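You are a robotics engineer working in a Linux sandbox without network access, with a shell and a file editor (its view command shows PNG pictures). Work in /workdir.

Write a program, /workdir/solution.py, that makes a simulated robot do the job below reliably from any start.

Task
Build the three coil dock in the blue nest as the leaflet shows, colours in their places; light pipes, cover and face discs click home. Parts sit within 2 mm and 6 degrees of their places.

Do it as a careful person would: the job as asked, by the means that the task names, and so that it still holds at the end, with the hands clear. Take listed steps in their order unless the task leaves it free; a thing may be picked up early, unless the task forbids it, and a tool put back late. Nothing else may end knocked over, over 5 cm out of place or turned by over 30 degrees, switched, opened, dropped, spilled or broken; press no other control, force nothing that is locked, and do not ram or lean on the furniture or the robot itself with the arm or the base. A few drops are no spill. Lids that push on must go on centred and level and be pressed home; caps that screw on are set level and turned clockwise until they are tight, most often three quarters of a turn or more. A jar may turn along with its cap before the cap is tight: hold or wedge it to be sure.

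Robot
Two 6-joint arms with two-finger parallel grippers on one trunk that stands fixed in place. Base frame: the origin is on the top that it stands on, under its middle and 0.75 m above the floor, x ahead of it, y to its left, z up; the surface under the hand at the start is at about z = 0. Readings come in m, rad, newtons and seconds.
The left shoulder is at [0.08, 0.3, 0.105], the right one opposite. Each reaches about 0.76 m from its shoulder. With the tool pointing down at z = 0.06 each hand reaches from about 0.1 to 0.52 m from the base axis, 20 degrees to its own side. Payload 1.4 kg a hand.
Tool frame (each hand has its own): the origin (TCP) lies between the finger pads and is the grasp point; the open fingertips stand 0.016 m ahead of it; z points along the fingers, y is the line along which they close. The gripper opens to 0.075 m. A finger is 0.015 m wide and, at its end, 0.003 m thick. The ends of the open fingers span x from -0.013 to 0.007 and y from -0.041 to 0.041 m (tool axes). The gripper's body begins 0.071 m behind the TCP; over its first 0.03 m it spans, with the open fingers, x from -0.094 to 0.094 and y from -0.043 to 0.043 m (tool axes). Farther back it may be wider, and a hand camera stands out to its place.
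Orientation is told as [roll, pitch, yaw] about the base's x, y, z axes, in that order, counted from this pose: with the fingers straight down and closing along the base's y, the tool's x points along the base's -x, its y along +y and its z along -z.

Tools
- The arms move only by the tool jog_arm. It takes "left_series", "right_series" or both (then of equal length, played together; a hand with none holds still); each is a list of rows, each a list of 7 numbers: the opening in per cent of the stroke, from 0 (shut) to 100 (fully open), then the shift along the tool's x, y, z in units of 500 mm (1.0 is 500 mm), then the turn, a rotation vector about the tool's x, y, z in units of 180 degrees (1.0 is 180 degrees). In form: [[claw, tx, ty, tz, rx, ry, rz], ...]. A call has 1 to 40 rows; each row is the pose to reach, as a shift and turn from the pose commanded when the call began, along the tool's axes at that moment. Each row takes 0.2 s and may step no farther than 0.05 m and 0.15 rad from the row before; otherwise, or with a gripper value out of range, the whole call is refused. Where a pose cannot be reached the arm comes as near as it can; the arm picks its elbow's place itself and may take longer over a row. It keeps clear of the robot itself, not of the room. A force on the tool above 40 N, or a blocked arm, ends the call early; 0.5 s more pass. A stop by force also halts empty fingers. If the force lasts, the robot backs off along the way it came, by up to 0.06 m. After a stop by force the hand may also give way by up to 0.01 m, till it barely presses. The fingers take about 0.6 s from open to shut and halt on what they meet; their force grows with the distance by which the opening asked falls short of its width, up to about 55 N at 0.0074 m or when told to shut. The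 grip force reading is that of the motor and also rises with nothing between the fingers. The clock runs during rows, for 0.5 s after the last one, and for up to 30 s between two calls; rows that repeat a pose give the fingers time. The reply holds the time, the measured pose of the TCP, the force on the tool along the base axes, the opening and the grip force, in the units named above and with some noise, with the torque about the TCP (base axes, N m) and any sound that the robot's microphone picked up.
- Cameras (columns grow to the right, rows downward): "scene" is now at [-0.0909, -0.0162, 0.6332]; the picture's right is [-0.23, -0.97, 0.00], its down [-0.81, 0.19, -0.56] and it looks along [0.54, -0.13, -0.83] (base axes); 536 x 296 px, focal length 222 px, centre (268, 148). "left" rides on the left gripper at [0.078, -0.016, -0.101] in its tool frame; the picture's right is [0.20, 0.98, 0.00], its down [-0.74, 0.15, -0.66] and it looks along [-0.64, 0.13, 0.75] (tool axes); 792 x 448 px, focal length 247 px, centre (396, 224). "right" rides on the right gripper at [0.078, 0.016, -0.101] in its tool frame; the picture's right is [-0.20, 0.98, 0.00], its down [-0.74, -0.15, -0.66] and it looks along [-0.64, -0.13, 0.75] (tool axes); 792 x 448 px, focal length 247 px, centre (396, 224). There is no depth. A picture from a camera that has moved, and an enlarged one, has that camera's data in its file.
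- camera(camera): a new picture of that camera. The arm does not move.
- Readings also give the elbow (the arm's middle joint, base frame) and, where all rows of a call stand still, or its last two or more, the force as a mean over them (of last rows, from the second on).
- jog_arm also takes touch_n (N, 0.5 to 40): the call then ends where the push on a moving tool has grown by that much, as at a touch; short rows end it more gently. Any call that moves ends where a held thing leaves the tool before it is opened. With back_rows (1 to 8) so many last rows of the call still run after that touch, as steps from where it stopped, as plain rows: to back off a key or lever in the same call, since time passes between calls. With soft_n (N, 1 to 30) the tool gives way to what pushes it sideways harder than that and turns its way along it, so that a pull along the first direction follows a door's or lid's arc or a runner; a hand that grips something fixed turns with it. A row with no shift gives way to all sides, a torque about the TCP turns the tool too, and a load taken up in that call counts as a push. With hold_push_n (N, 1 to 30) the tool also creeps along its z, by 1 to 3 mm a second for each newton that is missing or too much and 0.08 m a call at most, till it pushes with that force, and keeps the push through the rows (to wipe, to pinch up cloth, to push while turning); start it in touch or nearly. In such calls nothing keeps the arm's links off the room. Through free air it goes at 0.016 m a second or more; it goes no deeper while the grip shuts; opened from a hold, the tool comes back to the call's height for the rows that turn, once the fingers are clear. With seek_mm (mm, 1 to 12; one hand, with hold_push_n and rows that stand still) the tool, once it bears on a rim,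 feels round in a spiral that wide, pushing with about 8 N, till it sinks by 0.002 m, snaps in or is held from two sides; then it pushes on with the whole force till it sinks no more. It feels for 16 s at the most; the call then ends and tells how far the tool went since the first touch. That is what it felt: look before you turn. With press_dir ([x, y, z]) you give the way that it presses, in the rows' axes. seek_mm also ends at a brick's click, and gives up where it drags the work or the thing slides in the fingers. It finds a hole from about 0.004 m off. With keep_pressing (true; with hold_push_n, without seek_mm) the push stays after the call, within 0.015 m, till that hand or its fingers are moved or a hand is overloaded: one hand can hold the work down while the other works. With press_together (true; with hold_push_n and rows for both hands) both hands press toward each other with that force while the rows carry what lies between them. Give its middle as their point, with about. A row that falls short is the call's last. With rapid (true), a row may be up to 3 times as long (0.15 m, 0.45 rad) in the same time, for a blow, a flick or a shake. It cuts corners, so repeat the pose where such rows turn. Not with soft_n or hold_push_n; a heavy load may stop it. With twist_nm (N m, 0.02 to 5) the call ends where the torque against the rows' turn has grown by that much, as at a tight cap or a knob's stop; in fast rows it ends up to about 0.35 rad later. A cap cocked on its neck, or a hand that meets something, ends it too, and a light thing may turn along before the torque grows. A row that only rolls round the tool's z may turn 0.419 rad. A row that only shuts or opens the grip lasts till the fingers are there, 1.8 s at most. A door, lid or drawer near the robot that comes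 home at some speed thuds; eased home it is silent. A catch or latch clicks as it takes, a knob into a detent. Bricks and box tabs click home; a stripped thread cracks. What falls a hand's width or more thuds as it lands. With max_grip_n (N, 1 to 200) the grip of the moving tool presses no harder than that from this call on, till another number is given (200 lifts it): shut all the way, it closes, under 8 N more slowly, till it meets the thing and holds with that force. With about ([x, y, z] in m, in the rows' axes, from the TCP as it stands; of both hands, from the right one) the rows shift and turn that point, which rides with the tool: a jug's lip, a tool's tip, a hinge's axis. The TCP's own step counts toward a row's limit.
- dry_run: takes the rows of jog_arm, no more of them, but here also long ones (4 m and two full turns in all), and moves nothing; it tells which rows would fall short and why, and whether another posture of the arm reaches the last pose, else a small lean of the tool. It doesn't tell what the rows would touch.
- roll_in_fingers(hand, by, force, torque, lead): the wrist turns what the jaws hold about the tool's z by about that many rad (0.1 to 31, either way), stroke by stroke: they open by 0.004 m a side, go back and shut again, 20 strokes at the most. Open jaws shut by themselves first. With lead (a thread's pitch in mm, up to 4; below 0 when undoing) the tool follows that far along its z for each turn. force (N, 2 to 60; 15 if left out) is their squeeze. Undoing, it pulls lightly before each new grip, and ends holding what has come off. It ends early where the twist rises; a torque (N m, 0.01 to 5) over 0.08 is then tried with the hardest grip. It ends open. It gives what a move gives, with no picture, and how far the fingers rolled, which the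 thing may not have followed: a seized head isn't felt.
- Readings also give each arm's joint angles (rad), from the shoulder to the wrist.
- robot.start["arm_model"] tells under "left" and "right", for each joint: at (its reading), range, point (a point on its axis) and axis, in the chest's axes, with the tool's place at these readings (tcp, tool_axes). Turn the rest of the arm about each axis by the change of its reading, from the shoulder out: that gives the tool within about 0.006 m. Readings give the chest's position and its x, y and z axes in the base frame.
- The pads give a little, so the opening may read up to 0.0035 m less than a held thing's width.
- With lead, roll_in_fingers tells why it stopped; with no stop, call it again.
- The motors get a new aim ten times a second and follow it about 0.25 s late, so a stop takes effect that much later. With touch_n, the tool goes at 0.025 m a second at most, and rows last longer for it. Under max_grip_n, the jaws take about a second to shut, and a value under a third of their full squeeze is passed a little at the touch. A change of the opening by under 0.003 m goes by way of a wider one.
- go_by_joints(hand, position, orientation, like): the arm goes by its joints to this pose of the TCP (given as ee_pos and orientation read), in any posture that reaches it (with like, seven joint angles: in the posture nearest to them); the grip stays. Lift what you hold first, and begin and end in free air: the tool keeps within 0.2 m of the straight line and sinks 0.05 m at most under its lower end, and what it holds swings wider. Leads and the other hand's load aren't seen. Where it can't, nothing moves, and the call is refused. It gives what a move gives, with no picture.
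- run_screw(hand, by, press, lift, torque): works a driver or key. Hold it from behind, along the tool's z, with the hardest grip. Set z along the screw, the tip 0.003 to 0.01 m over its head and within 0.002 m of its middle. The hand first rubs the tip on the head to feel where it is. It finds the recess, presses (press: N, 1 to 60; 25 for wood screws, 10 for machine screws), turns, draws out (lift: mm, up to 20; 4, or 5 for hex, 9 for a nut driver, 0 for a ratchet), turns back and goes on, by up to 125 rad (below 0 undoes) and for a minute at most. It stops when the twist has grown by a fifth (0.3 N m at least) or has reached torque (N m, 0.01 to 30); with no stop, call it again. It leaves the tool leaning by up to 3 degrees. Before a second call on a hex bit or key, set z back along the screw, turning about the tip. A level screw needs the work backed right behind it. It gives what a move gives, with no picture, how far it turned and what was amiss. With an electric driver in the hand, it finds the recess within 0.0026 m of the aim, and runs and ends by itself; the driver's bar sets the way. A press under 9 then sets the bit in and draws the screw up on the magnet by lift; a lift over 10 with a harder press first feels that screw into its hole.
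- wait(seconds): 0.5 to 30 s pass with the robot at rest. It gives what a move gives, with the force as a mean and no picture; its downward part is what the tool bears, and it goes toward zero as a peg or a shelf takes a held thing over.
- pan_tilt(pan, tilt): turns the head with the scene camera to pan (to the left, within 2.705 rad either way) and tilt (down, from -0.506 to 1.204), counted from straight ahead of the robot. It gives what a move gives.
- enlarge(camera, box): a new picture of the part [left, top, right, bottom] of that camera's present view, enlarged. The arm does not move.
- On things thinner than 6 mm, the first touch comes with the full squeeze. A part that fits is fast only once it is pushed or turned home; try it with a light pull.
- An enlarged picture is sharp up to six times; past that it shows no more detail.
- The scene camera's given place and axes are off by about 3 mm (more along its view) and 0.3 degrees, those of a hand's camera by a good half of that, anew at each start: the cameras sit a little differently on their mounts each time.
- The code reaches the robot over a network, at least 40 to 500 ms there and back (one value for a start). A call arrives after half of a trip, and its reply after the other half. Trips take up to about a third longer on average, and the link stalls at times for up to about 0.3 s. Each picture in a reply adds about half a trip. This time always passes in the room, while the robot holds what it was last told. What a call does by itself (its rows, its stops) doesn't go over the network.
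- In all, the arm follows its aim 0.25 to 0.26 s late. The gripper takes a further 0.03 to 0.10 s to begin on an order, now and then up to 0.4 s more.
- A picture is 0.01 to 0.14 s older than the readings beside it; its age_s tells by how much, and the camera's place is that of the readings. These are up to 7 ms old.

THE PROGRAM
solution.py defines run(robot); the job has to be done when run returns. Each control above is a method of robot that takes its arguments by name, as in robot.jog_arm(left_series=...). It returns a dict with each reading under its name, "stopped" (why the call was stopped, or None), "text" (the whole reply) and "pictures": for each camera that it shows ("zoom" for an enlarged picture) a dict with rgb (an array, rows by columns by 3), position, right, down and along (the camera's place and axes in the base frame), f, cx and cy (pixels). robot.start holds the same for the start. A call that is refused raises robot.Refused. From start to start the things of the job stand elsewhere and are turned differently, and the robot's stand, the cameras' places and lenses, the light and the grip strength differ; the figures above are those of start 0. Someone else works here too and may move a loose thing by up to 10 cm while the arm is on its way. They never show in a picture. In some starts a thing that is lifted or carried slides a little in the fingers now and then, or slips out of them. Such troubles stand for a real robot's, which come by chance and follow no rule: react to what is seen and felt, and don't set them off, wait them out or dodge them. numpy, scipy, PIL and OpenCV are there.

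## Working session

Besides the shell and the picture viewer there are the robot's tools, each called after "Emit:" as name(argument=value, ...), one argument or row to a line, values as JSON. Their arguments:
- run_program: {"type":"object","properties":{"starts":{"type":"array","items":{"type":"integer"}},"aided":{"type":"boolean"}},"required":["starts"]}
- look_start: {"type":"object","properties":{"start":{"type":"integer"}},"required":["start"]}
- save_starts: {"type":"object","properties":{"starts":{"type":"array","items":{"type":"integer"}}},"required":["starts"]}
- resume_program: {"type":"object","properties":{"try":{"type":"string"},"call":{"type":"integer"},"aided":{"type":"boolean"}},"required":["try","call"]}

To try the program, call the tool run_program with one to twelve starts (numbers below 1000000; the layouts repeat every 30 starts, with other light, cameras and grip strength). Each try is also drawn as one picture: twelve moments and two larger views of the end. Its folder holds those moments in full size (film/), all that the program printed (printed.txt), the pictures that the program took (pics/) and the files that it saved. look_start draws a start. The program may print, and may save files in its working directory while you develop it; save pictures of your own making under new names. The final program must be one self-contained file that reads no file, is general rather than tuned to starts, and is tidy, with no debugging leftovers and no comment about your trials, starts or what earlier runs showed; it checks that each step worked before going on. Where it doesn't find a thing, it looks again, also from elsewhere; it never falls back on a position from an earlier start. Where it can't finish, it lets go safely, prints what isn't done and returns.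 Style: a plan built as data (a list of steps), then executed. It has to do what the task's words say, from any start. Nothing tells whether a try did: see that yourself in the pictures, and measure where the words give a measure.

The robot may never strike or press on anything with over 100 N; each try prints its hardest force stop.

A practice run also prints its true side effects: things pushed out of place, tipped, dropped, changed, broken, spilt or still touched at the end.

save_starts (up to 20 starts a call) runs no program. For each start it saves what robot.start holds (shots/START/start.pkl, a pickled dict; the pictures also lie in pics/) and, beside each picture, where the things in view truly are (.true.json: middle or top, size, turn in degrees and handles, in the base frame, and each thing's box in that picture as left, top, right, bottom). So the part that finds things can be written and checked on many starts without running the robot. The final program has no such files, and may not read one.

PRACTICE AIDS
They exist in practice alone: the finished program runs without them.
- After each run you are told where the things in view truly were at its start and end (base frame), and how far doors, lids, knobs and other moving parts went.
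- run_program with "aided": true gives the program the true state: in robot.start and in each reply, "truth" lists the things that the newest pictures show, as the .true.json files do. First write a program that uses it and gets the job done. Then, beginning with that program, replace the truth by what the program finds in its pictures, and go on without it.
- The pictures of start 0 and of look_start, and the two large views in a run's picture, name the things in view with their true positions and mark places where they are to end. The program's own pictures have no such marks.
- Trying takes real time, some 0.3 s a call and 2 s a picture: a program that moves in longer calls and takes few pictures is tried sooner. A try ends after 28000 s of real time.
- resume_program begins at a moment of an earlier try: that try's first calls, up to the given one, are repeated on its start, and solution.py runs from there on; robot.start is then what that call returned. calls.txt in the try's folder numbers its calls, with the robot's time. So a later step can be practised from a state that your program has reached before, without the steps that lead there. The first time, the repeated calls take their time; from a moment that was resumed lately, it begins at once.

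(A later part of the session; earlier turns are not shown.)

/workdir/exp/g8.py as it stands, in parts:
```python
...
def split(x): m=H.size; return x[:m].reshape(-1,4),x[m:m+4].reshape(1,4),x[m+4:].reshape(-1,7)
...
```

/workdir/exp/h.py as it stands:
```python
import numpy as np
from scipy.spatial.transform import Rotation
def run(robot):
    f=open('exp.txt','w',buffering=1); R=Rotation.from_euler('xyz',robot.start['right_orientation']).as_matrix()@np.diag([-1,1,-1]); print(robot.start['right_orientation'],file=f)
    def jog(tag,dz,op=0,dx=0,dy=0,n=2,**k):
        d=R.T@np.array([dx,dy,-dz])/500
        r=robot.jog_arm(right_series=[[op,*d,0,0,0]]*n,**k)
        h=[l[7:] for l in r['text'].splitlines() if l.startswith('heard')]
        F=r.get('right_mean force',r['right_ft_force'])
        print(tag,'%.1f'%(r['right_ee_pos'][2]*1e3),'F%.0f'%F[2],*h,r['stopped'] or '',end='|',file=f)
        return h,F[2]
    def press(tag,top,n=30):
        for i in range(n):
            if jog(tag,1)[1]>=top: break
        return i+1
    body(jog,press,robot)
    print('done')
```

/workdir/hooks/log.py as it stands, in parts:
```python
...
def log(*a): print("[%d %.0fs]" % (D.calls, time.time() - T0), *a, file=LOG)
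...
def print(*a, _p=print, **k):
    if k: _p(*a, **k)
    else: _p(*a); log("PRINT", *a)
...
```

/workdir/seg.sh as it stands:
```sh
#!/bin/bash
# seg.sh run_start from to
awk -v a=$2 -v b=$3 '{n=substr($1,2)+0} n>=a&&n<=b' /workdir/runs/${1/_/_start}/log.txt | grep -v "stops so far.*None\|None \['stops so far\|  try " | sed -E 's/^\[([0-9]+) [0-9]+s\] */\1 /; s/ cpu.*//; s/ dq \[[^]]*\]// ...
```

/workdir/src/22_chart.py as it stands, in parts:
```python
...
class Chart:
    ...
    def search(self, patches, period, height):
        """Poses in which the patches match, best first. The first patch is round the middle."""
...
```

View /workdir/view/a.png

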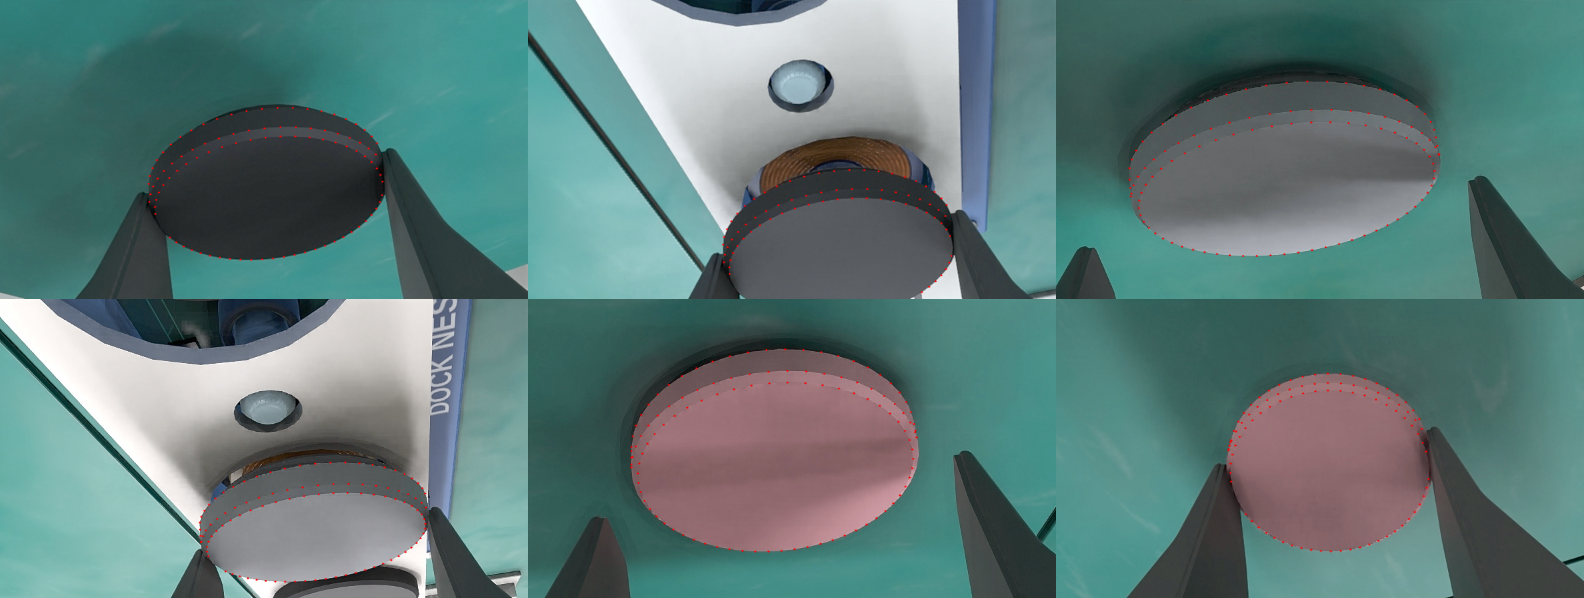

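```bash
cd /workdir && cat > stat.py <<'E'
import sys,glob,re,numpy as np,collections
np.set_printoptions(precision=1,suppress=True,linewidth=200)
S=collections.defaultdict(list)
for f in [f for r in sys.argv[1:] for f in glob.glob('/workdir/runs/%s_start*/log.txt'%r)]:
    for l in open(f):
        m=re.search(r'(CHECK|INSERT) (.*?) (True clicks \S+ )?r\((.*)\) t\((.*)\)',l)
        if m and 'False' not in l: S[m[1],m[2].split()[-1]].append([float(x) for x in (m[4]+' '+m[5]).split()])
for k in sorted(S):
    a=np.array(S[k]); tilt=np.hypot(a[:,0],a[:,1]); side=np.hypot(a[:,3],a[:,4])
    print('%-6s %-8s n=%3d'%(*k,len(a)),'z',np.percentile(a[:,5],[0,10,50,90,100]),'tilt',np.percentile(tilt,[50,90,100]),'side',np.percentile(side,[50,90,100]),'yaw',np.abs(a[:,2]).max())
E
mv stat.py stats.py; python stats.py 020; cat /tmp/s2.py
```

```text
CHECK  board    n= 10 z [0.2 0.3 0.5 1.  1. ] tilt [0.2 0.5 0.6] side [0.3 0.5 0.5] yaw 0.1
CHECK  coil     n= 24 z [-0.2 -0.1  0.2  0.4  0.7] tilt [0.2 0.5 0.5] side [0.2 0.4 0.6] yaw 0.0
CHECK  cover    n=  7 z [0.6 0.7 0.8 0.9 1. ] tilt [0.1 0.2 0.2] side [0.1 0.2 0.2] yaw 0.1
CHECK  disc     n= 20 z [-0.4 -0.2  0.1  0.9  1.4] tilt [0.1 0.7 1. ] side [0.2 0.5 0.6] yaw 0.0
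CHECK  fan      n=  9 z [-0.1  0.1  0.4  0.8  1.1] tilt [0.2 0.3 0.4] side [0.2 0.4 0.6] yaw 0.2
CHECK  ferrite  n= 24 z [-0.2 -0.1  0.2  0.6  0.8] tilt [0.6 0.9 1.6] side [0.3 0.5 0.6] yaw 0.0
CHECK  floor    n= 10 z [-0.1 -0.   0.2  0.3  0.4] tilt [0.4 0.5 0.5] side [0.2 0.2 0.3] yaw 0.1
CHECK  pipe     n= 28 z [-0.1  0.1  0.3  0.5  4.3] tilt [0.2 0.4 1.7] side [ 0.2  0.3 11.7] yaw 0.0
CHECK  sink     n= 24 z [-0.1 -0.1  0.1  0.3  0.6] tilt [0.1 0.2 0.4] side [0.3 0.4 0.6] yaw 0.0
INSERT board    n=  9 z [0.1 0.3 0.6 0.8 0.9] tilt [0.2 0.2 0.3] side [0.5 0.7 0.8] yaw 0.1
INSERT coil     n= 24 z [0.9 1.6 2.3 3.4 3.8] tilt [0.2 0.4 0.5] side [0.4 0.6 1.2] yaw 0.0
INSERT cover    n=  7 z [-0.2 -0.2  0.6  0.9  1. ] tilt [0.1 0.1 0.1] side [0.4 0.8 1. ] yaw 0.2
INSERT disc     n= 20 z [-2.1 -1.1 -0.4  0.1  0.5] tilt [0.3 0.5 0.5] side [0.6 1.4 1.6] yaw 0.0
INSERT fan      n=  9 z [0.4 0.4 1.  1.3 1.5] tilt [0.2 0.3 0.4] side [1.  1.2 1.3] yaw 0.3
INSERT ferrite  n= 24 z [-0.7 -0.5 -0.2  0.3  0.5] tilt [0.2 0.4 0.4] side [0.3 0.6 0.9] yaw 0.0
INSERT floor    n= 10 z [-0.5 -0.3  0.   0.2  0.2] tilt [0.2 0.3 0.4] side [0.3 0.5 0.7] yaw 0.2
INSERT pipe     n= 27 z [-2.4 -1.1 -0.7  0.8  1.1] tilt [0.2 0.3 6.1] side [0.6 1.  5.9] yaw 0.1
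INSERT sink     n= 24 z [-0.7 -0.4  0.1  0.5  0.8] tilt [0.2 0.3 0.6] side [0.4 0.7 0.9] yaw 0.0
exec(open('/workdir/dev.py').read())
class R:
    class Refused(Exception): pass
import resource
for name,S in surveys():
    if len(sys.argv)>1 and name[-2:] not in sys.argv[1:]: continue
    R.start=pickle.load(open('/workdir/shots/%d/start.pkl'%(int(name[-2:])%30),'rb')); B=Scene(R); B.link.reading=S['reading']; T=truth_things(S['truth']); t0=time.time()
    def match(k,w): return [i for i,(kk,ww,_) in enumerate(T) if kk is k and np.linalg.norm(ww[:2,3]-w[:2,3])<.025 and (not k.period or abs(wrapped(yaw_of(ww)-yaw_of(w),k.period))<.4)]
    for v in S['views']:
        pics=[unraw(t) for t in v['tiles']]; B.head.told=pics[0].pose; B.belief.loosen(B.head, spread_of(0.1 * DEG, 0.1 * DEG, 0.5 * MM, 0.5 * MM)); B.head.tiles=lambda p:pics; B.blinds=lambda e:[]; B.scan(B.head,None)
    E=[np.linalg.norm(t.pose[:2,3]-T[m[0]][1][:2,3])/MM for t in B.things for m in [match(t.kind,t.pose)] if m]
    print(name[-2:],'%.0fs'%(time.time()-t0),'miss',[k.name for k in B.missing().elements()],'unk',[(t.kind.name,t.pose[:2,3].round(2).tolist()) for t in B.things if not match(t.kind,t.pose) and t.kind is not LEAFLET and any(k is t.kind for k,_,_ in T)],'err %.1f %.1f'%(np.median(E),max(E)),
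      'hints',[(round(float(m),2),k.name,p[:2].round(2).tolist()) for m,k,p in B.hints if B.missing()[k]])
print('peak MB',resource.getrusage(resource.RUSAGE_SELF).ru_maxrss/1024)
```

```bash
cd /workdir && ./seg.sh 020_96 173 226; ./seg.sh 020_96 384 402
```

```text
173 see#98 left light pipe OK 0.89 n=78 r(0.4 -0.2 -0.0) t(0.1 -0.7 1.5)
173 CHECK light pipe r(0.2 -0.1 0.0) t(0.1 -0.2 0.1)
173 TAKE light pipe [0.552, -0.002, 0.0] tilt 0 to [0.299, 0.109, 0.024] right cost 4.4 pitch 34 yaw 29 -> 59
174 move left n=39 at [290.5 257.5 535.4] err [-3.4 0.8 0.1] F [ 0. -1. 1.] w 17.5
176 move right n=48 at [246.1 138.4 112.5] err [-0.5 0.1 -0.1] F [-0. -1. 0.] w 75.1
177 see#99 right nest OK 0.90 n=987 r(-1.8 0.0 0.7) t(-3.5 -2.3 -8.4)
178 move right n=26 at [546. -8.2 63.3] err [ 0.1 -2.4 0.8] F [-3. -1. -0.] w 40.0
179 see#100 right light pipe OK 0.85 0.85 n=105 r(1.1 -0.9 0.4) t(-1.2 6.2 1.5)
180 move right n=7 at [546. -2.8 43.3] err [-0.9 0.7 -2.2] F [-1. 0. 1.] w 20.1
181 see#101 right light pipe OK 0.78 n=105 r(0.3 -0.2 0.0) t(1.4 0.9 -0.7)
182 move right n=6 at [547.7 -3.6 26.4] err [ 0.5 -0.4 -0.1] F [-1. 1. 0.] w 20.1
183 see#102 right light pipe OK 0.79 n=105 r(-0.1 1.1 -0.1) t(2.1 0.9 -1.5)
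184 move right n=2 at [548.2 -2. 28.3] err [0.2 0.4 1.9] F [-2. 0. -0.] w 20.1
185 move right n=2 at [548.2 -2.7 25. ] err [ 0.2 -0.2 -1.4] F [0. 0. 1.] w 20.1
186 grip right 0.0 -> 8.9 N 33.9
187 move right n=12 at [549.3 -1.3 58.7] err [ 0.6 0.9 -1.9] F [ 0. -1. 0.] w 8.9
188 see#103 right light pipe HELD OK 0.87 n=54 r(2.0 -2.1 0.1) t(-1.5 -0.3 1.8)
189 move right n=30 at [295. 107.1 67. ] err [-1.9 1.9 -0.4] F [ 0. -0. -0.] w 8.9
190 see#104 right nest OK 0.85 n=949 r(-0.7 -0.4 -0.5) t(0.6 1.8 -0.8)
190 see#105 right light pipe HELD OK 0.73 0.70 n=54 r(0.3 -0.7 0.0) t(-0.1 -0.1 0.2)
191 move right n=5 at [297.9 106.4 58.8] err [0.9 0.7 1.3] F [-1. -1. 0.] w 8.9
192 see#106 right nest OK 0.85 n=947 r(-0.1 -0.1 -0.1) t(-0.3 0.4 0.2)
192 see#107 right light pipe HELD OK 0.75 0.83 n=55 r(0.3 -0.7 0.0) t(-1.0 -0.5 0.6)
193 move right n=2 at [297.9 106.3 56.7] err [0.6 0.1 0.4] F [-1. -2. -1.] w 8.9
194 see#108 right nest OK 0.86 n=938 r(-0.1 -0.1 -0.0) t(0.2 0.3 0.2)
194 see#109 right light pipe HELD OK 0.79 0.86 n=55 r(0.2 -0.5 0.0) t(-0.9 -0.4 0.5)
195 move right n=7 at [299.7 109.3 54.3] err [2.3 2.9 6. ] F [-0. -2. 6.] w 8.9
196 move right n=5 push 3 at [301.9 112.8 53. ] err [4.4 6.3 5.9] F [-0. -1. 10.] w 8.9
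197 move right n=6 push 5 at [300.6 112.2 47.1] err [ 3.2 5.8 -0. ] F [1. 1. 5.] w 8.9
198 move right n=5 push 7 at [300.6 112. 47.2] err [3.2 5.6 0.1] F [1. 3. 4.] w 8.9
199 move right n=5 push 9 at [300.3 111.9 46.8] err [ 2.8 5.5 -0.3] F [1. 2. 5.] w 8.9
200 see#110 right nest OK 0.82 n=927 r(-0.1 -0.4 0.0) t(1.5 -0.2 -2.5)
200 see#111 right light pipe HELD OK 0.66 0.82 n=29 r(-4.3 6.6 0.4) t(-1.3 -1.1 -0.7)
200 INSERT light pipe True clicks 2/3 r(-3.2 5.2 0.1) t(4.8 3.5 1.0)
201 grip right 18.0 -> 17.8 N 0.1
202 move right n=10 at [295.4 104.5 71.1] err [ 0.1 -0.1 -0.2] F [-1. -0. -1.] w 17.8
203 see#112 right nest OK 0.84 n=975 r(0.0 0.3 -0.1) t(-1.0 0.6 2.2)
204 see#113 right light pipe FAIL 0.47 0.62 n=81 r(0.4 -2.8 0.0) t(6.1 4.7 3.2)
205 see#114 right light pipe OK 0.61 0.78 n=81 r(0.4 -1.8 0.0) t(5.4 4.5 3.2)
205 CHECK light pipe r(0.4 -1.7 0.0) t(4.1 3.9 4.3)
205 PRINT Trouble: the light pipe does not sit right.
206 move right n=10 at [295.3 103.8 99.2] err [ 0.4 0.2 -0.5] F [ 0. 0. -1.] w 17.8
208 move right n=47 at [ 293.3 -256. 536.3] err [-0.6 0.6 1.1] F [0. 0. 0.] w 17.8
209 move left n=36 at [261.7 137.5 168.5] err [-2.6 -1.8 -1.2] F [-1. 0. 0.] w 17.5
210 see#115 left nest OK 0.86 n=439 r(0.1 -0.1 0.1) t(2.0 1.2 -0.6)
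211 see#116 left light pipe FAIL 0.39 0.73 n=71 r(-3.0 -2.7 0.0) t(-2.1 4.3 -6.6)
212 see#117 left light pipe OK 0.74 0.87 n=100 r(-1.1 0.0 0.0) t(8.7 8.3 3.5)
212 CHECK light pipe r(-1.1 0.0 0.0) t(9.0 7.5 2.3)
212 TAKE light pipe [0.304, 0.122, 0.026] tilt 1 to [0.3, 0.111, 0.024] left cost 0.5 pitch -0 yaw -45 -> -45
213 move left n=11 at [302.5 123.3 87.7] err [ 1.2 -1.3 -0.7] F [-2. 1. -0.] w 39.7
214 see#118 left light pipe OK 0.93 n=99 r(-0.0 -0.1 -0.0) t(0.1 -0.6 0.7)
215 move left n=6 at [301.2 124.5 71.5] err [-0.2 0.2 0.1] F [0. 0. 0.] w 19.7
216 see#119 left light pipe OK 0.90 n=98 r(0.1 0.1 -0.1) t(-0.5 -0.4 -0.4)
217 move left n=7 at [300.8 123.2 50.9] err [-0.8 -0.8 -1.4] F [-0. 0. 1.] w 19.7
218 see#120 left light pipe OK 0.90 n=97 r(0.2 0.0 -0.1) t(0.2 -1.3 -1.5)
219 move left n=2 at [301.7 123.5 51.2] err [-0.3 -0.2 -0.5] F [-2. 1. -1.] w 19.7
220 grip left 0.0 -> 8.8 N 31.5
221 move left n=12 at [302.7 122.5 88.2] err [ 1. -0.9 0.9] F [-1. 0. -0.] w 8.8
222 see#121 left light pipe HELD OK 0.91 n=44 r(0.4 -0.2 0.0) t(0.3 -0.4 -0.7)
223 move left n=6 at [297.1 113. 70. ] err [-0.6 0.2 -0.1] F [-1. 0. 1.] w 8.8
224 see#122 left nest OK 0.85 n=454 r(-0.1 -0.1 0.2) t(0.6 -0.4 -0.2)
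224 see#123 left light pipe HELD OK 0.94 n=44 r(-0.0 -0.1 0.0) t(0.1 -0.2 -0.4)
225 move left n=5 at [297.2 113.5 59.5] err [-0.3 0.6 -0.7] F [-0. -1. 0.] w 8.8
226 see#124 left nest OK 0.83 n=420 r(-0.1 -0.1 0.1) t(0.4 -0.4 0.1)
226 see#125 left light pipe HELD OK 0.94 n=44 r(0.1 -0.1 0.0) t(0.2 -0.3 -0.6)
384 see#224 left nest OK 0.88 n=445 r(-0.0 -0.1 0.0) t(-0.1 -0.1 0.1)
384 see#225 left ferrite HELD OK 0.93 n=52 r(-0.0 0.0 0.0) t(0.0 -0.0 -0.0)
385 move left n=7 at [298.9 147.2 49. ] err [-0.1 -0.2 0.8] F [-0. -1. 4.] w 41.2
386 see#226 left nest OK 0.88 n=460 r(-0.1 -0.1 0.0) t(-0.3 -0.5 0.0)
386 see#227 left ferrite HELD OK 0.67 0.95 n=45 r(7.6 -9.1 -0.9) t(-0.1 -0.4 0.3)
386 INSERT ferrite False clicks 3/3 r(8.0 -9.0 0.6) t(0.3 0.1 4.3)
387 move left n=6 at [300.3 144.1 56. ] err [ 0. -0.8 -0.6] F [ 0. 0. -1.] w 41.2
388 see#228 left nest OK 0.89 n=450 r(-0.1 -0.1 -0.1) t(-0.4 -0.3 0.9)
388 see#229 left ferrite HELD OK 0.95 n=50 r(-0.1 -0.6 -0.4) t(-0.0 -0.0 0.0)
389 move left n=2 at [299.6 144.2 55. ] err [-0.6 -0.6 -0.5] F [ 0. 0. -0.] w 41.1
390 see#230 left nest OK 0.90 n=457 r(-0.1 -0.1 -0.0) t(0.0 -0.4 0.1)
390 see#231 left ferrite HELD OK 0.94 n=50 r(0.2 -0.8 -0.3) t(-0.1 -0.1 -0.1)
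391 move left n=2 at [299.8 144.3 55.2] err [-0.5 -0.3 -0.4] F [-1. 2. 0.] w 41.1
392 see#232 left nest OK 0.90 n=463 r(-0.0 -0.0 -0.0) t(0.0 0.0 0.1)
392 see#233 left ferrite HELD OK 0.94 n=51 r(0.1 -0.5 -0.2) t(-0.1 -0.1 0.0)
393 move left n=7 at [300.2 144.4 47.7] err [-0.1 -0. 0. ] F [ 1. -1. 2.] w 41.1
394 see#234 left nest OK 0.90 n=483 r(-0.1 -0.1 0.0) t(0.0 0.3 0.0)
394 see#235 left ferrite HELD OK 0.94 n=46 r(-0.1 -0.2 -0.1) t(-0.0 0.0 -0.0)
395 !! jog_arm None ['heard: pop']
395 move left n=3 push 3 at [300.2 145.2 44. ] err [ 0. 0.8 -0.4] F [ 2. -3. 6.] w 41.1
396 see#236 left nest OK 0.87 n=476 r(-0.1 -0.0 0.2) t(-0.8 -0.1 -0.4)
396 see#237 left ferrite HELD OK 0.95 n=47 r(0.0 -0.4 -0.1) t(-0.0 -0.0 -0.0)
396 INSERT ferrite True clicks 2/3 r(0.0 0.2 -0.0) t(-0.2 -0.2 -0.2)
397 grip left 52.0 -> 52.3 N 0.0
398 move left n=8 at [302.7 142.9 65.3] err [0.6 0.2 1.3] F [ 0. -1. -1.] w 52.3
399 see#238 left nest OK 0.90 n=536 r(-0.1 -0.1 0.1) t(-0.4 0.1 0.6)
400 see#239 left ferrite OK 0.95 n=63 r(0.3 -0.0 -0.0) t(0.0 -0.3 0.0)
400 CHECK ferrite r(0.3 -0.0 0.0) t(0.0 -0.2 -0.1)
401 move left n=3 at [302.2 142.6 71.7] err [-0.3 0.2 0.9] F [-1. 1. -1.] w 52.3
401 PRESS light pipe 113 0
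402 move left n=14 at [296.6 114.1 78.9] err [-0.2 2. 0.7] F [ 2. -2. 0.] w 0.2
```

```bash
cd /workdir && wc -l src/*.py && cat build.sh
```

```text
  103 src/00_head.py
  182 src/10_shape.py
  183 src/20_fit.py
  108 src/22_chart.py
  166 src/25_parts.py
  133 src/27_plan.py
   59 src/30_arm.py
   72 src/40_belief.py
  247 src/50_robot.py
  256 src/60_room.py
  269 src/70_scene.py
  371 src/80_work.py
 2149 total
#!/bin/bash
# build.sh [hook ...]  -> solution.py
cd /workdir; cat src/*.py > solution.py; for h in "$@"; do cat hooks/$h.py >> solution.py; done; python -m py_compile solution.py && wc -l solution.py
```

```bash
cd /workdir && cat src/00_head.py src/10_shape.py src/20_fit.py
```

```text
"""Builds the three coil dock in the blue nest, in the order of its leaflet.

The head camera maps the bench. Every grasp and every placing is then aimed with the hand's own
camera, by fitting the known outline of the part, and of what it goes on, to enlarged pictures.
Lengths are in metres, except in the drawings of the parts, which are in millimetres.
"""
import itertools
from collections import Counter, namedtuple
from dataclasses import dataclass
from functools import lru_cache

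import cv2
import numpy as np
from scipy import ndimage
from scipy.spatial import ConvexHull
from scipy.spatial.transform import Rotation

MM = 1e-3
DEG = np.pi / 180
UP = np.array([0.0, 0.0, 1.0])


class Trouble(Exception):
    """A step did not work out as it should."""


# ---------------------------------------------------------------- poses

def turn(vector):
    return cv2.Rodrigues(np.asarray(vector, float))[0]


def turn_x(angle):
    return turn([angle, 0, 0])


def turn_y(angle):
    return turn([0, angle, 0])


def turn_z(angle):
    return turn([0, 0, angle])


def turn_vector(rotation):
    return Rotation.from_matrix(rotation).as_rotvec()


def pose(rotation=None, position=(0, 0, 0)):
    out = np.eye(4)
    out[:3, 3] = position
    if rotation is not None:
        out[:3, :3] = rotation
    return out


def inverse(a):
    return pose(a[:3, :3].T, -a[:3, :3].T @ a[:3, 3])


def apply(a, points):
    return np.asarray(points) @ a[:3, :3].T + a[:3, 3]


def moved(a, step):
    """Pose a after a turn step[:3] and a shift step[3:], both in its own axes."""
    return a @ pose(turn(step[:3]), step[3:])


def step_between(a, b):
    d = inverse(a) @ b
    return np.r_[turn_vector(d[:3, :3]), d[:3, 3]]


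def shifted(a, shift):
    return pose(a[:3, :3], a[:3, 3] + shift)


def level(x, y, z=0.0, yaw=0.0):
    return pose(turn_z(yaw), (x, y, z))


def yaw_of(a):
    return np.arctan2(a[1, 0], a[0, 0])


def angle_between(u, v):
    return np.arctan2(np.linalg.norm(np.cross(u, v)), np.dot(u, v))


def wrapped(angle, period=2 * np.pi):
    return (angle + period / 2) % period - period / 2


def skew(v):
    return np.array([[0, -v[2], v[1]], [v[2], 0, -v[0]], [-v[1], v[0], 0]])


def carry_steps(a):
    """Matrix that takes a small step of frame X to the same motion as a step of frame X @ a."""
    back = a[:3, :3].T
    return np.block([[back, np.zeros((3, 3))], [-back @ skew(a[:3, 3]), back]])



# ---------------------------------------------------------------- outlines of things

BRIGHT = np.array([0.58, 0.58, 0.58])
DARK = -BRIGHT
PALE = np.array([0.95, -0.3, -0.1])
ORANGE = np.array([0.95, 0.15, -0.3])
BLUE = np.array([0.0, -0.55, 0.85])
GREEN = np.array([-0.3, 0.85, -0.5])
ANY = np.zeros(3)
ALWAYS, INSIDE, OUTSIDE = 0, 1, -1


class Drum(namedtuple("Drum", "middle radius bottom top bore", defaults=[0.0])):
    """An upright cylinder, perhaps with a bore of that radius."""

    def shifted(self, shift):
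        return self._replace(middle=self.middle + shift[:2], bottom=self.bottom + shift[2],
                             top=self.top + shift[2])

    def distances(self, points):
        aside = np.linalg.norm(points[:, :2] - self.middle, axis=1) - self.radius
        return np.maximum(aside, np.maximum(self.bottom - points[:, 2], points[:, 2] - self.top))

    def stops(self, points, rays, grow):
        offset, flat = points[:, :2] - self.middle, (rays[:, :2] ** 2).sum(1)
        middle = -(offset * rays[:, :2]).sum(1) / flat
        square = middle ** 2 - ((offset ** 2).sum(1) - (self.radius + grow) ** 2) / flat
        half = np.sqrt(np.maximum(square, 0))
        ends = np.sort((np.array([self.bottom - grow, self.top + grow]) - points[:, 2:]) / rays[:, 2:])
        enter, leave = np.maximum(middle - half, ends[:, 0]), np.minimum(middle + half, ends[:, 1])
        stopped = enter.clip(0) < leave.clip(0, 1)
        return stopped & ~self.passes(points, rays, grow) if self.bore else stopped

    def passes(self, points, rays, grow):
        """Which rays leave by the bore without meeting its wall."""
        ends = [points + rays * ((z - points[:, 2:]) / rays[:, 2:]).clip(0) for z in (self.bottom, self.top)]
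        return np.all([np.linalg.norm(end[:, :2] - self.middle, axis=1) < self.bore - grow
                       for end in ends], axis=0)


class Hull(namedtuple("Hull", "planes holes")):
    """A convex solid, with the bores of drums as the holes through it."""

    def shifted(self, shift):
        normals = self.planes[:, :3]
        return Hull(np.c_[normals, self.planes[:, 3] - normals @ shift],
                    [hole.shifted(shift) for hole in self.holes])

    def distances(self, points):
        return (points @ self.planes[:, :3].T + self.planes[:, 3]).max(1)

    def stops(self, points, rays, grow):
        rate = rays @ self.planes[:, :3].T
        crossing = (grow - self.planes[:, 3] - points @ self.planes[:, :3].T) / rate
        stopped = (np.where(rate < 0, crossing, 0).max(1, initial=0)
                   < np.where(rate > 0, crossing, 1).min(1, initial=1))
        for hole in self.holes:
            stopped &= ~hole.passes(points, rays, grow)
        return stopped


def circle(radius, z, count=12, x=0.0, y=0.0):
    angle = np.arange(count) * 2 * np.pi / count
    return np.c_[x + radius * np.cos(angle), y + radius * np.sin(angle), np.full(count, z)]


def lattice(*axes):
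    return np.array(list(itertools.product(*axes)), float)


class Shape:
    """Edges of a thing, and the solids that can hide edges. Drawn in millimetres.

    An edge's tint is the colour by which its inner side differs from its outer side. Some edges
    show only to an eye that is INSIDE or OUTSIDE of them.
    """

    def __init__(self):
        self.edges, self.shafts, self.solids = [], [], []
        self.bounds = np.zeros((0, 3))

    def _enclose(self, corners):
        corners = np.vstack([self.bounds, corners])
        self.bounds = np.array([corners.min(0), corners.max(0)])

    def _edge(self, points, tangents, inward, tint, shows):
        parts = np.broadcast_arrays(points * MM, tangents, inward, tint)
        self.edges.append(np.c_[np.hstack(parts), np.full(len(points), shows)])

    def line(self, a, b, inward, tint=ANY, pitch=3.0, shows=ALWAYS):
        a, b = np.array(a, float), np.array(b, float)
        length = np.linalg.norm(b - a)
        count = max(2, int(length / pitch))
        share = (np.arange(count)[:, None] + 0.5) / count
        self._edge(a + share * (b - a), (b - a) / length, np.array(inward, float), tint, shows)

    def frame(self, x0, x1, y0, y1, z, tint=ANY, pitch=3.0, corner=0.5, shows=ALWAYS):
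        for y, inward in ((y0, 1), (y1, -1)):
            self.line((x0 + corner, y, z), (x1 - corner, y, z), (0, inward, 0), tint, pitch, shows)
        for x, inward in ((x0, 1), (x1, -1)):
            self.line((x, y0 + corner, z), (x, y1 - corner, z), (inward, 0, 0), tint, pitch, shows)

    def ring(self, x, y, z, radius, tint=ANY, count=24, shows=ALWAYS):
        out = circle(1, 0, count)
        self._edge((x, y, z) + radius * out, np.cross(UP, out), -out, tint, shows)

    def box(self, x0, x1, y0, y1, z0, z1, holes=()):
        """Holes are (x, radius) pairs on the middle line."""
        planes = np.c_[np.vstack([-np.eye(3), np.eye(3)]), np.array([x0, y0, z0, -x1, -y1, -z1]) * MM]
        self.solids.append(Hull(planes, [Drum(np.array([x, 0]) * MM, *np.array([bore, z0, z1, bore]) * MM)
                                         for x, bore in holes]))
        self._enclose(np.array([(x0, y0, z0), (x1, y1, z1)]) * MM)

    def hull(self, corners):
        self.solids.append(Hull(ConvexHull(np.array(corners) * MM).equations, []))
        self._enclose(np.array(corners) * MM)

    def drum(self, x, y, radius, z0, z1, bore=0.0):
        self.solids.append(Drum(np.array([x, y]) * MM, *np.array([radius, z0, z1, bore]) * MM))
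        self._enclose(np.array([(x - radius, y - radius, z0), (x + radius, y + radius, z1)]) * MM)

    def shaft(self, x, y, radius, z0, z1, tint=ANY, count=8):
        """An upright cylinder whose flanks are seen as edges."""
        self.drum(x, y, radius, z0, z1)
        self.shafts.append((self.solids[-1], tint, count))

    def add(self, other, x=0.0, z=0.0, edges=True):
        """Takes in another shape, set down at x and z (millimetres)."""
        shift = np.array([x, 0, z]) * MM
        self.solids += [solid.shifted(shift) for solid in other.solids]
        self._enclose(other.bounds + shift)
        if edges:
            self.edges += [edge + np.r_[shift, np.zeros(10)] for edge in other.edges]
            self.shafts += [(drum.shifted(shift), tint, count) for drum, tint, count in other.shafts]
        return self

    def corners(self, grow=0.0):
        return lattice(*(self.bounds + [[-grow], [grow]]).T)

    def span(self):
        return np.ptp(np.vstack(self.edges)[:, :3], axis=0).max()

    def distances(self, points):
        """How far the points lie outside the solids, at least."""
        return np.min([solid.distances(points) for solid in self.solids], axis=0)

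    def samples(self, eye):
        """Rows of point, tangent, inward and tint, for the edges that show from the eye."""
        rows = np.vstack(self.edges)
        rows = [rows[rows[:, 12] * ((eye - rows[:, :3]) * rows[:, 6:9]).sum(1) >= 0, :12]]
        for drum, tint, count in self.shafts:
            toward = eye[:2] - drum.middle
            if np.linalg.norm(toward) > 1.5 * drum.radius:
                spread = np.arccos(drum.radius / np.linalg.norm(toward))
                heights = np.linspace(drum.bottom, drum.top, 2 * count + 1)[1::2, None]
                for angle in np.arctan2(toward[1], toward[0]) + np.array([-spread, spread]):
                    out = np.array([np.cos(angle), np.sin(angle), 0])
                    points = np.r_[drum.middle, 0] + drum.radius * out + heights * UP
                    rows.append(np.hstack(np.broadcast_arrays(points, UP, -out, tint)))
        rows = np.vstack(rows)
        return rows[~self.hides(rows[:, :3], eye)]

    def hides(self, points, eye, grow=-0.2 * MM):
        """Which points have one of the solids between them and the eye."""
        rays = eye - points
        rays[np.abs(rays) < 1e-9] = 1e-9
        hidden = np.zeros(len(points), bool)
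        for solid in self.solids:
            hidden |= solid.stops(points, rays, grow)
        return hidden


class Balls(namedtuple("Balls", "rows")):
    """Balls (x, y, z, radius) that can hide points, as a shape can."""

    def hides(self, points, eye, grow=0.0):
        rays, offsets = eye - points, self.rows[:, None, :3] - points
        shares = ((offsets * rays).sum(2) / (rays ** 2).sum(1)).clip(0, 1)
        return (np.linalg.norm(offsets - shares[..., None] * rays, axis=2) < self.rows[:, 3:] + grow).any(0)


# ---------------------------------------------------------------- fitting outlines to pictures

class Picture:
    def __init__(self, data):
        self.rgb = np.asarray(data["rgb"])
        self.f, self.centre = data["f"], np.array([data["cx"], data["cy"]])
        self.size = np.array(self.rgb.shape[1::-1])
        axes = np.c_[data["right"], data["down"], data["along"]]
        self.pose = pose(Rotation.from_matrix(axes).as_matrix(), data["position"])

    def project(self, points):
        """Pixels of points given in the camera's frame."""
        return self.centre.astype(points.dtype) + self.f * points[..., :2] / np.maximum(points[..., 2:], 1e-3)

    def inside(self, pixels, margin=3):
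        return ((pixels >= margin) & (pixels <= self.size - margin)).all(-1)

    @lru_cache(8)
    def blurred(self, blur):
        image = self.rgb.astype(np.float32)
        return cv2.GaussianBlur(image, (0, 0), blur) if blur else image

    def colours(self, pixels, blur=0.0):
        grid = (pixels - 0.5).astype(np.float32)
        return cv2.remap(self.blurred(round(3 * blur) / 3), grid[..., 0], grid[..., 1], cv2.INTER_LINEAR,
                         borderMode=cv2.BORDER_REPLICATE)

    @lru_cache(6)
    def slopes(self, blur, shrink):
        """Colour gradients down and across a shrunk and blurred copy, evened out for brightness."""
        small = cv2.resize(self.rgb.astype(np.float32), None, fx=1 / shrink, fy=1 / shrink,
                           interpolation=cv2.INTER_AREA)
        smooth = cv2.GaussianBlur(small, (0, 0), blur / shrink)
        gain = 100 * max(1.0, 0.8 * blur) / shrink / (60 + smooth.mean(2, keepdims=True))
        return [slope * gain for slope in np.gradient(smooth, axis=(0, 1))]


Fit = namedtuple("Fit", "pose step information support count")


class Fitter:
    """Finds a shape's pose in the camera's frame from pictures taken from one place.

    Blinds are (shape, pose) pairs of other things that may stand in front of it.
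    """

    def __init__(self, pictures, shape, blinds=()):
        self.pictures = sorted(pictures, key=lambda picture: -picture.f)
        self.shape, self.blinds = shape, blinds

    def seen(self, where):
        """Per picture, the visible edge samples that no sharper picture shows."""
        rows = self.shape.samples(inverse(where)[:3, 3])
        points = apply(where, rows[:, :3])
        free = points[:, 2] > 0.03
        for shape, place in self.blinds:
            back = inverse(place)
            free &= ~shape.hides(apply(back, points), back[:3, 3], grow=0.7 * MM)
        for picture in self.pictures:
            mine = free & picture.inside(picture.project(points), 5)
            free &= ~mine
            if mine.any():
                yield picture, rows[mine]

    @staticmethod
    def outline(picture, rows, where):
        """Pixels, inward normals, and how far along these the pixels move per step of the pose."""
        points = apply(where, rows[:, :3])
        pixels = picture.project(points)
        along = picture.project(apply(where, rows[:, :3] + 1e-4 * rows[:, 3:6])) - pixels
        inward = picture.project(apply(where, rows[:, :3] + 1e-4 * rows[:, 6:9])) - pixels
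        normals = along[:, ::-1] * (-1, 1) / (np.linalg.norm(along, axis=1, keepdims=True) + 1e-12)
        normals *= np.where((normals * inward).sum(1, keepdims=True) < 0, -1, 1)
        depth = points[:, 2:]
        pull = np.c_[normals, -(normals * points[:, :2] / depth).sum(1)] * picture.f / depth
        pull = pull @ where[:3, :3]
        return pixels, normals, np.c_[np.cross(rows[:, :3], pull), pull]

    @staticmethod
    def strengths(picture, rows, pixels, normals, offsets, blur):
        """How much like the expected edge the picture is at the offsets along each normal."""
        tangents = normals[:, ::-1] * (-1, 1)
        lines = pixels[:, None] + offsets[None, :, None] * normals[:, None]
        spread = max(1.5, 1.5 * blur)
        grid = np.concatenate([lines + k * spread * tangents[:, None] for k in (-1, 0, 1)], 1)
        profile = picture.colours(grid, blur).reshape(len(rows), 3, len(offsets), 3).mean(1)
        rise = np.gradient(profile, offsets, axis=1) * max(1.0, 0.8 * blur)
        rise *= 100 / (60 + profile.mean(2, keepdims=True))
        return Fitter.likeness(rise, rows[:, None, 9:12]) * picture.inside(lines, 1)

    @staticmethod
    def likeness(rise, tint):
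        """An edge of another tint than expected still counts, but for less."""
        size = np.sqrt(np.einsum("...c,...c", rise, rise))
        return np.maximum(np.einsum("...c,...c", rise, tint), np.where(tint.any(-1), 0.15, 0.7) * size)

    def scores(self, where, steps, grain):
        """How well each of many trial steps away from a pose fits, judged at a grain (metres)."""
        score = np.zeros(len(steps))
        turns = where[:3, :3] @ Rotation.from_rotvec(steps[:, :3]).as_matrix()
        shifts = apply(where, steps[:, 3:])
        for picture, rows in self.seen(where):
            rows = rows[::1 + len(rows) // 160]
            _, normals, _ = self.outline(picture, rows, where)
            blur = max(0.8, 0.6 * grain * picture.f / np.linalg.norm(where[:3, 3]))
            blur = float(np.exp(np.round(4 * np.log(blur)) / 4))
            shrink = max(1, int(blur / 1.5))
            slope_v, slope_u = picture.slopes(blur, shrink)
            pixels = picture.project(rows[:, :3] @ turns.transpose(0, 2, 1) + shifts[:, None])
            last = np.array(slope_u.shape[1::-1]) - 1
            u, v = np.moveaxis(np.clip(pixels / shrink, 0, last).astype(int), -1, 0)
            rise = slope_u[v, u] * normals[:, :1] + slope_v[v, u] * normals[:, 1:]
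            strength = self.likeness(rise, rows[:, 9:12])
            score += np.where(picture.inside(pixels, 0), strength / (strength + 5), 0.3).sum(1)
        return score

    def doubt(self, where, spread):
        """How far the outline may lie from where it is expected, in metres."""
        squares = [np.einsum("ni,ij,nj->n", pull, spread, pull) / picture.f ** 2
                   for picture, rows in self.seen(where)
                   for pull in [self.outline(picture, rows, where)[2]]]
        return np.sqrt(np.hstack(squares).mean()) * np.linalg.norm(where[:3, 3]) if squares else 0.0

    def locate(self, guess, spread):
        """The best fit within the spread: trial poses are drawn, and the best ones followed up."""
        doubt, size = self.doubt(guess, spread), self.shape.span()
        draws = np.random.default_rng(0).standard_normal((3000, 6)) @ np.linalg.cholesky(spread).T
        starts, fine = [guess], max(0.7 * MM, 0.01 * size)
        if doubt > 0.7 * fine:
            grain = np.clip(doubt / 3, fine, 0.12 * size)
            order = np.argsort(-np.hstack([self.scores(guess, 1.3 * some, grain) for some in np.split(draws, 3)]))
            starts = [self.narrow(moved(guess, 1.3 * draws[k]), draws[:500] / doubt, grain, fine)
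                      for k in order[:4]]
        fits = [self.refine(guess, spread, 1.2 * fine, start) for start in starts]
        return max(fits, key=lambda fit: fit.support * np.sqrt(fit.count) * np.exp(
            -0.004 * fit.step @ np.linalg.solve(spread, fit.step)))

    def narrow(self, where, draws, grain, fine):
        """Climbs to the best fit near a pose, at an ever finer grain."""
        for width in np.geomspace(grain, fine, 2 + int(grain > 2 * fine)):
            steps = 1.2 * width * draws
            where = moved(where, steps[np.argsort(-self.scores(where, steps, width))[:4]].mean(0))
        return where

    def matches(self, where, reach):
        """Per picture: samples, their pull on the pose, offsets to the edges and trust in these."""
        for picture, rows in self.seen(where):
            pixels, normals, pull = self.outline(picture, rows, where)
            sigma = max(0.9, reach * picture.f / np.linalg.norm(where[:3, 3]))
            offsets = np.linspace(-1, 1, 25) * (2.5 * sigma + 2)
            strength = self.strengths(picture, rows, pixels, normals, offsets, 0.3 * sigma)
            before, here, after = strength[:, :-2], strength[:, 1:-1], strength[:, 2:]
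            peak = (here > before) & (here >= after)
            bend = np.minimum(before - 2 * here + after, -1e-6)
            places = offsets[1:-1] + peak * 0.5 * (before - after) / bend * (offsets[1] - offsets[0])
            odds = peak * here ** 2 / (here ** 2 + 25) * np.sqrt(here / 10 + 0.2)
            odds = odds * np.exp(-0.5 * (places / sigma) ** 2)
            total = odds.sum(1)
            miss = (odds * places).sum(1) / (total + 1e-9)
            yield picture, rows, pull, miss, total / (total + 0.1), sigma

    def refine(self, guess, spread, reach=1.5 * MM, start=None):
        """Draws the outline onto the edges. Spread is the guess's covariance, in its own axes."""
        prior = np.linalg.inv(spread)
        where = guess if start is None else start
        information, support, count = np.zeros((6, 6)), 0.0, 0
        for width in np.r_[np.geomspace(reach, 0.2 * MM, 7), 0.2 * MM, 0.2 * MM]:
            information, drive, found, count = np.zeros((6, 6)), np.zeros(6), 0.0, 0
            for picture, rows, pull, miss, trust, sigma in self.matches(where, width):
                weight = trust / (sigma + 0.5) ** 2
                information += (pull * weight[:, None]).T @ pull
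                drive += pull.T @ (weight * miss)
                found, count = found + trust.sum(), count + len(rows)
            share = min(1.0, 120 / max(count, 1))
            information, support = information * share, found / max(count, 1)
            drive = drive * share - prior @ step_between(guess, where)
            where = moved(where, np.linalg.solve(information + prior, drive))
        return Fit(where, step_between(guess, where), information, support, count)


def spread_of(tilt, yaw, across, height):
    return np.diag(np.square([tilt, tilt, yaw, across, across, height]))
```

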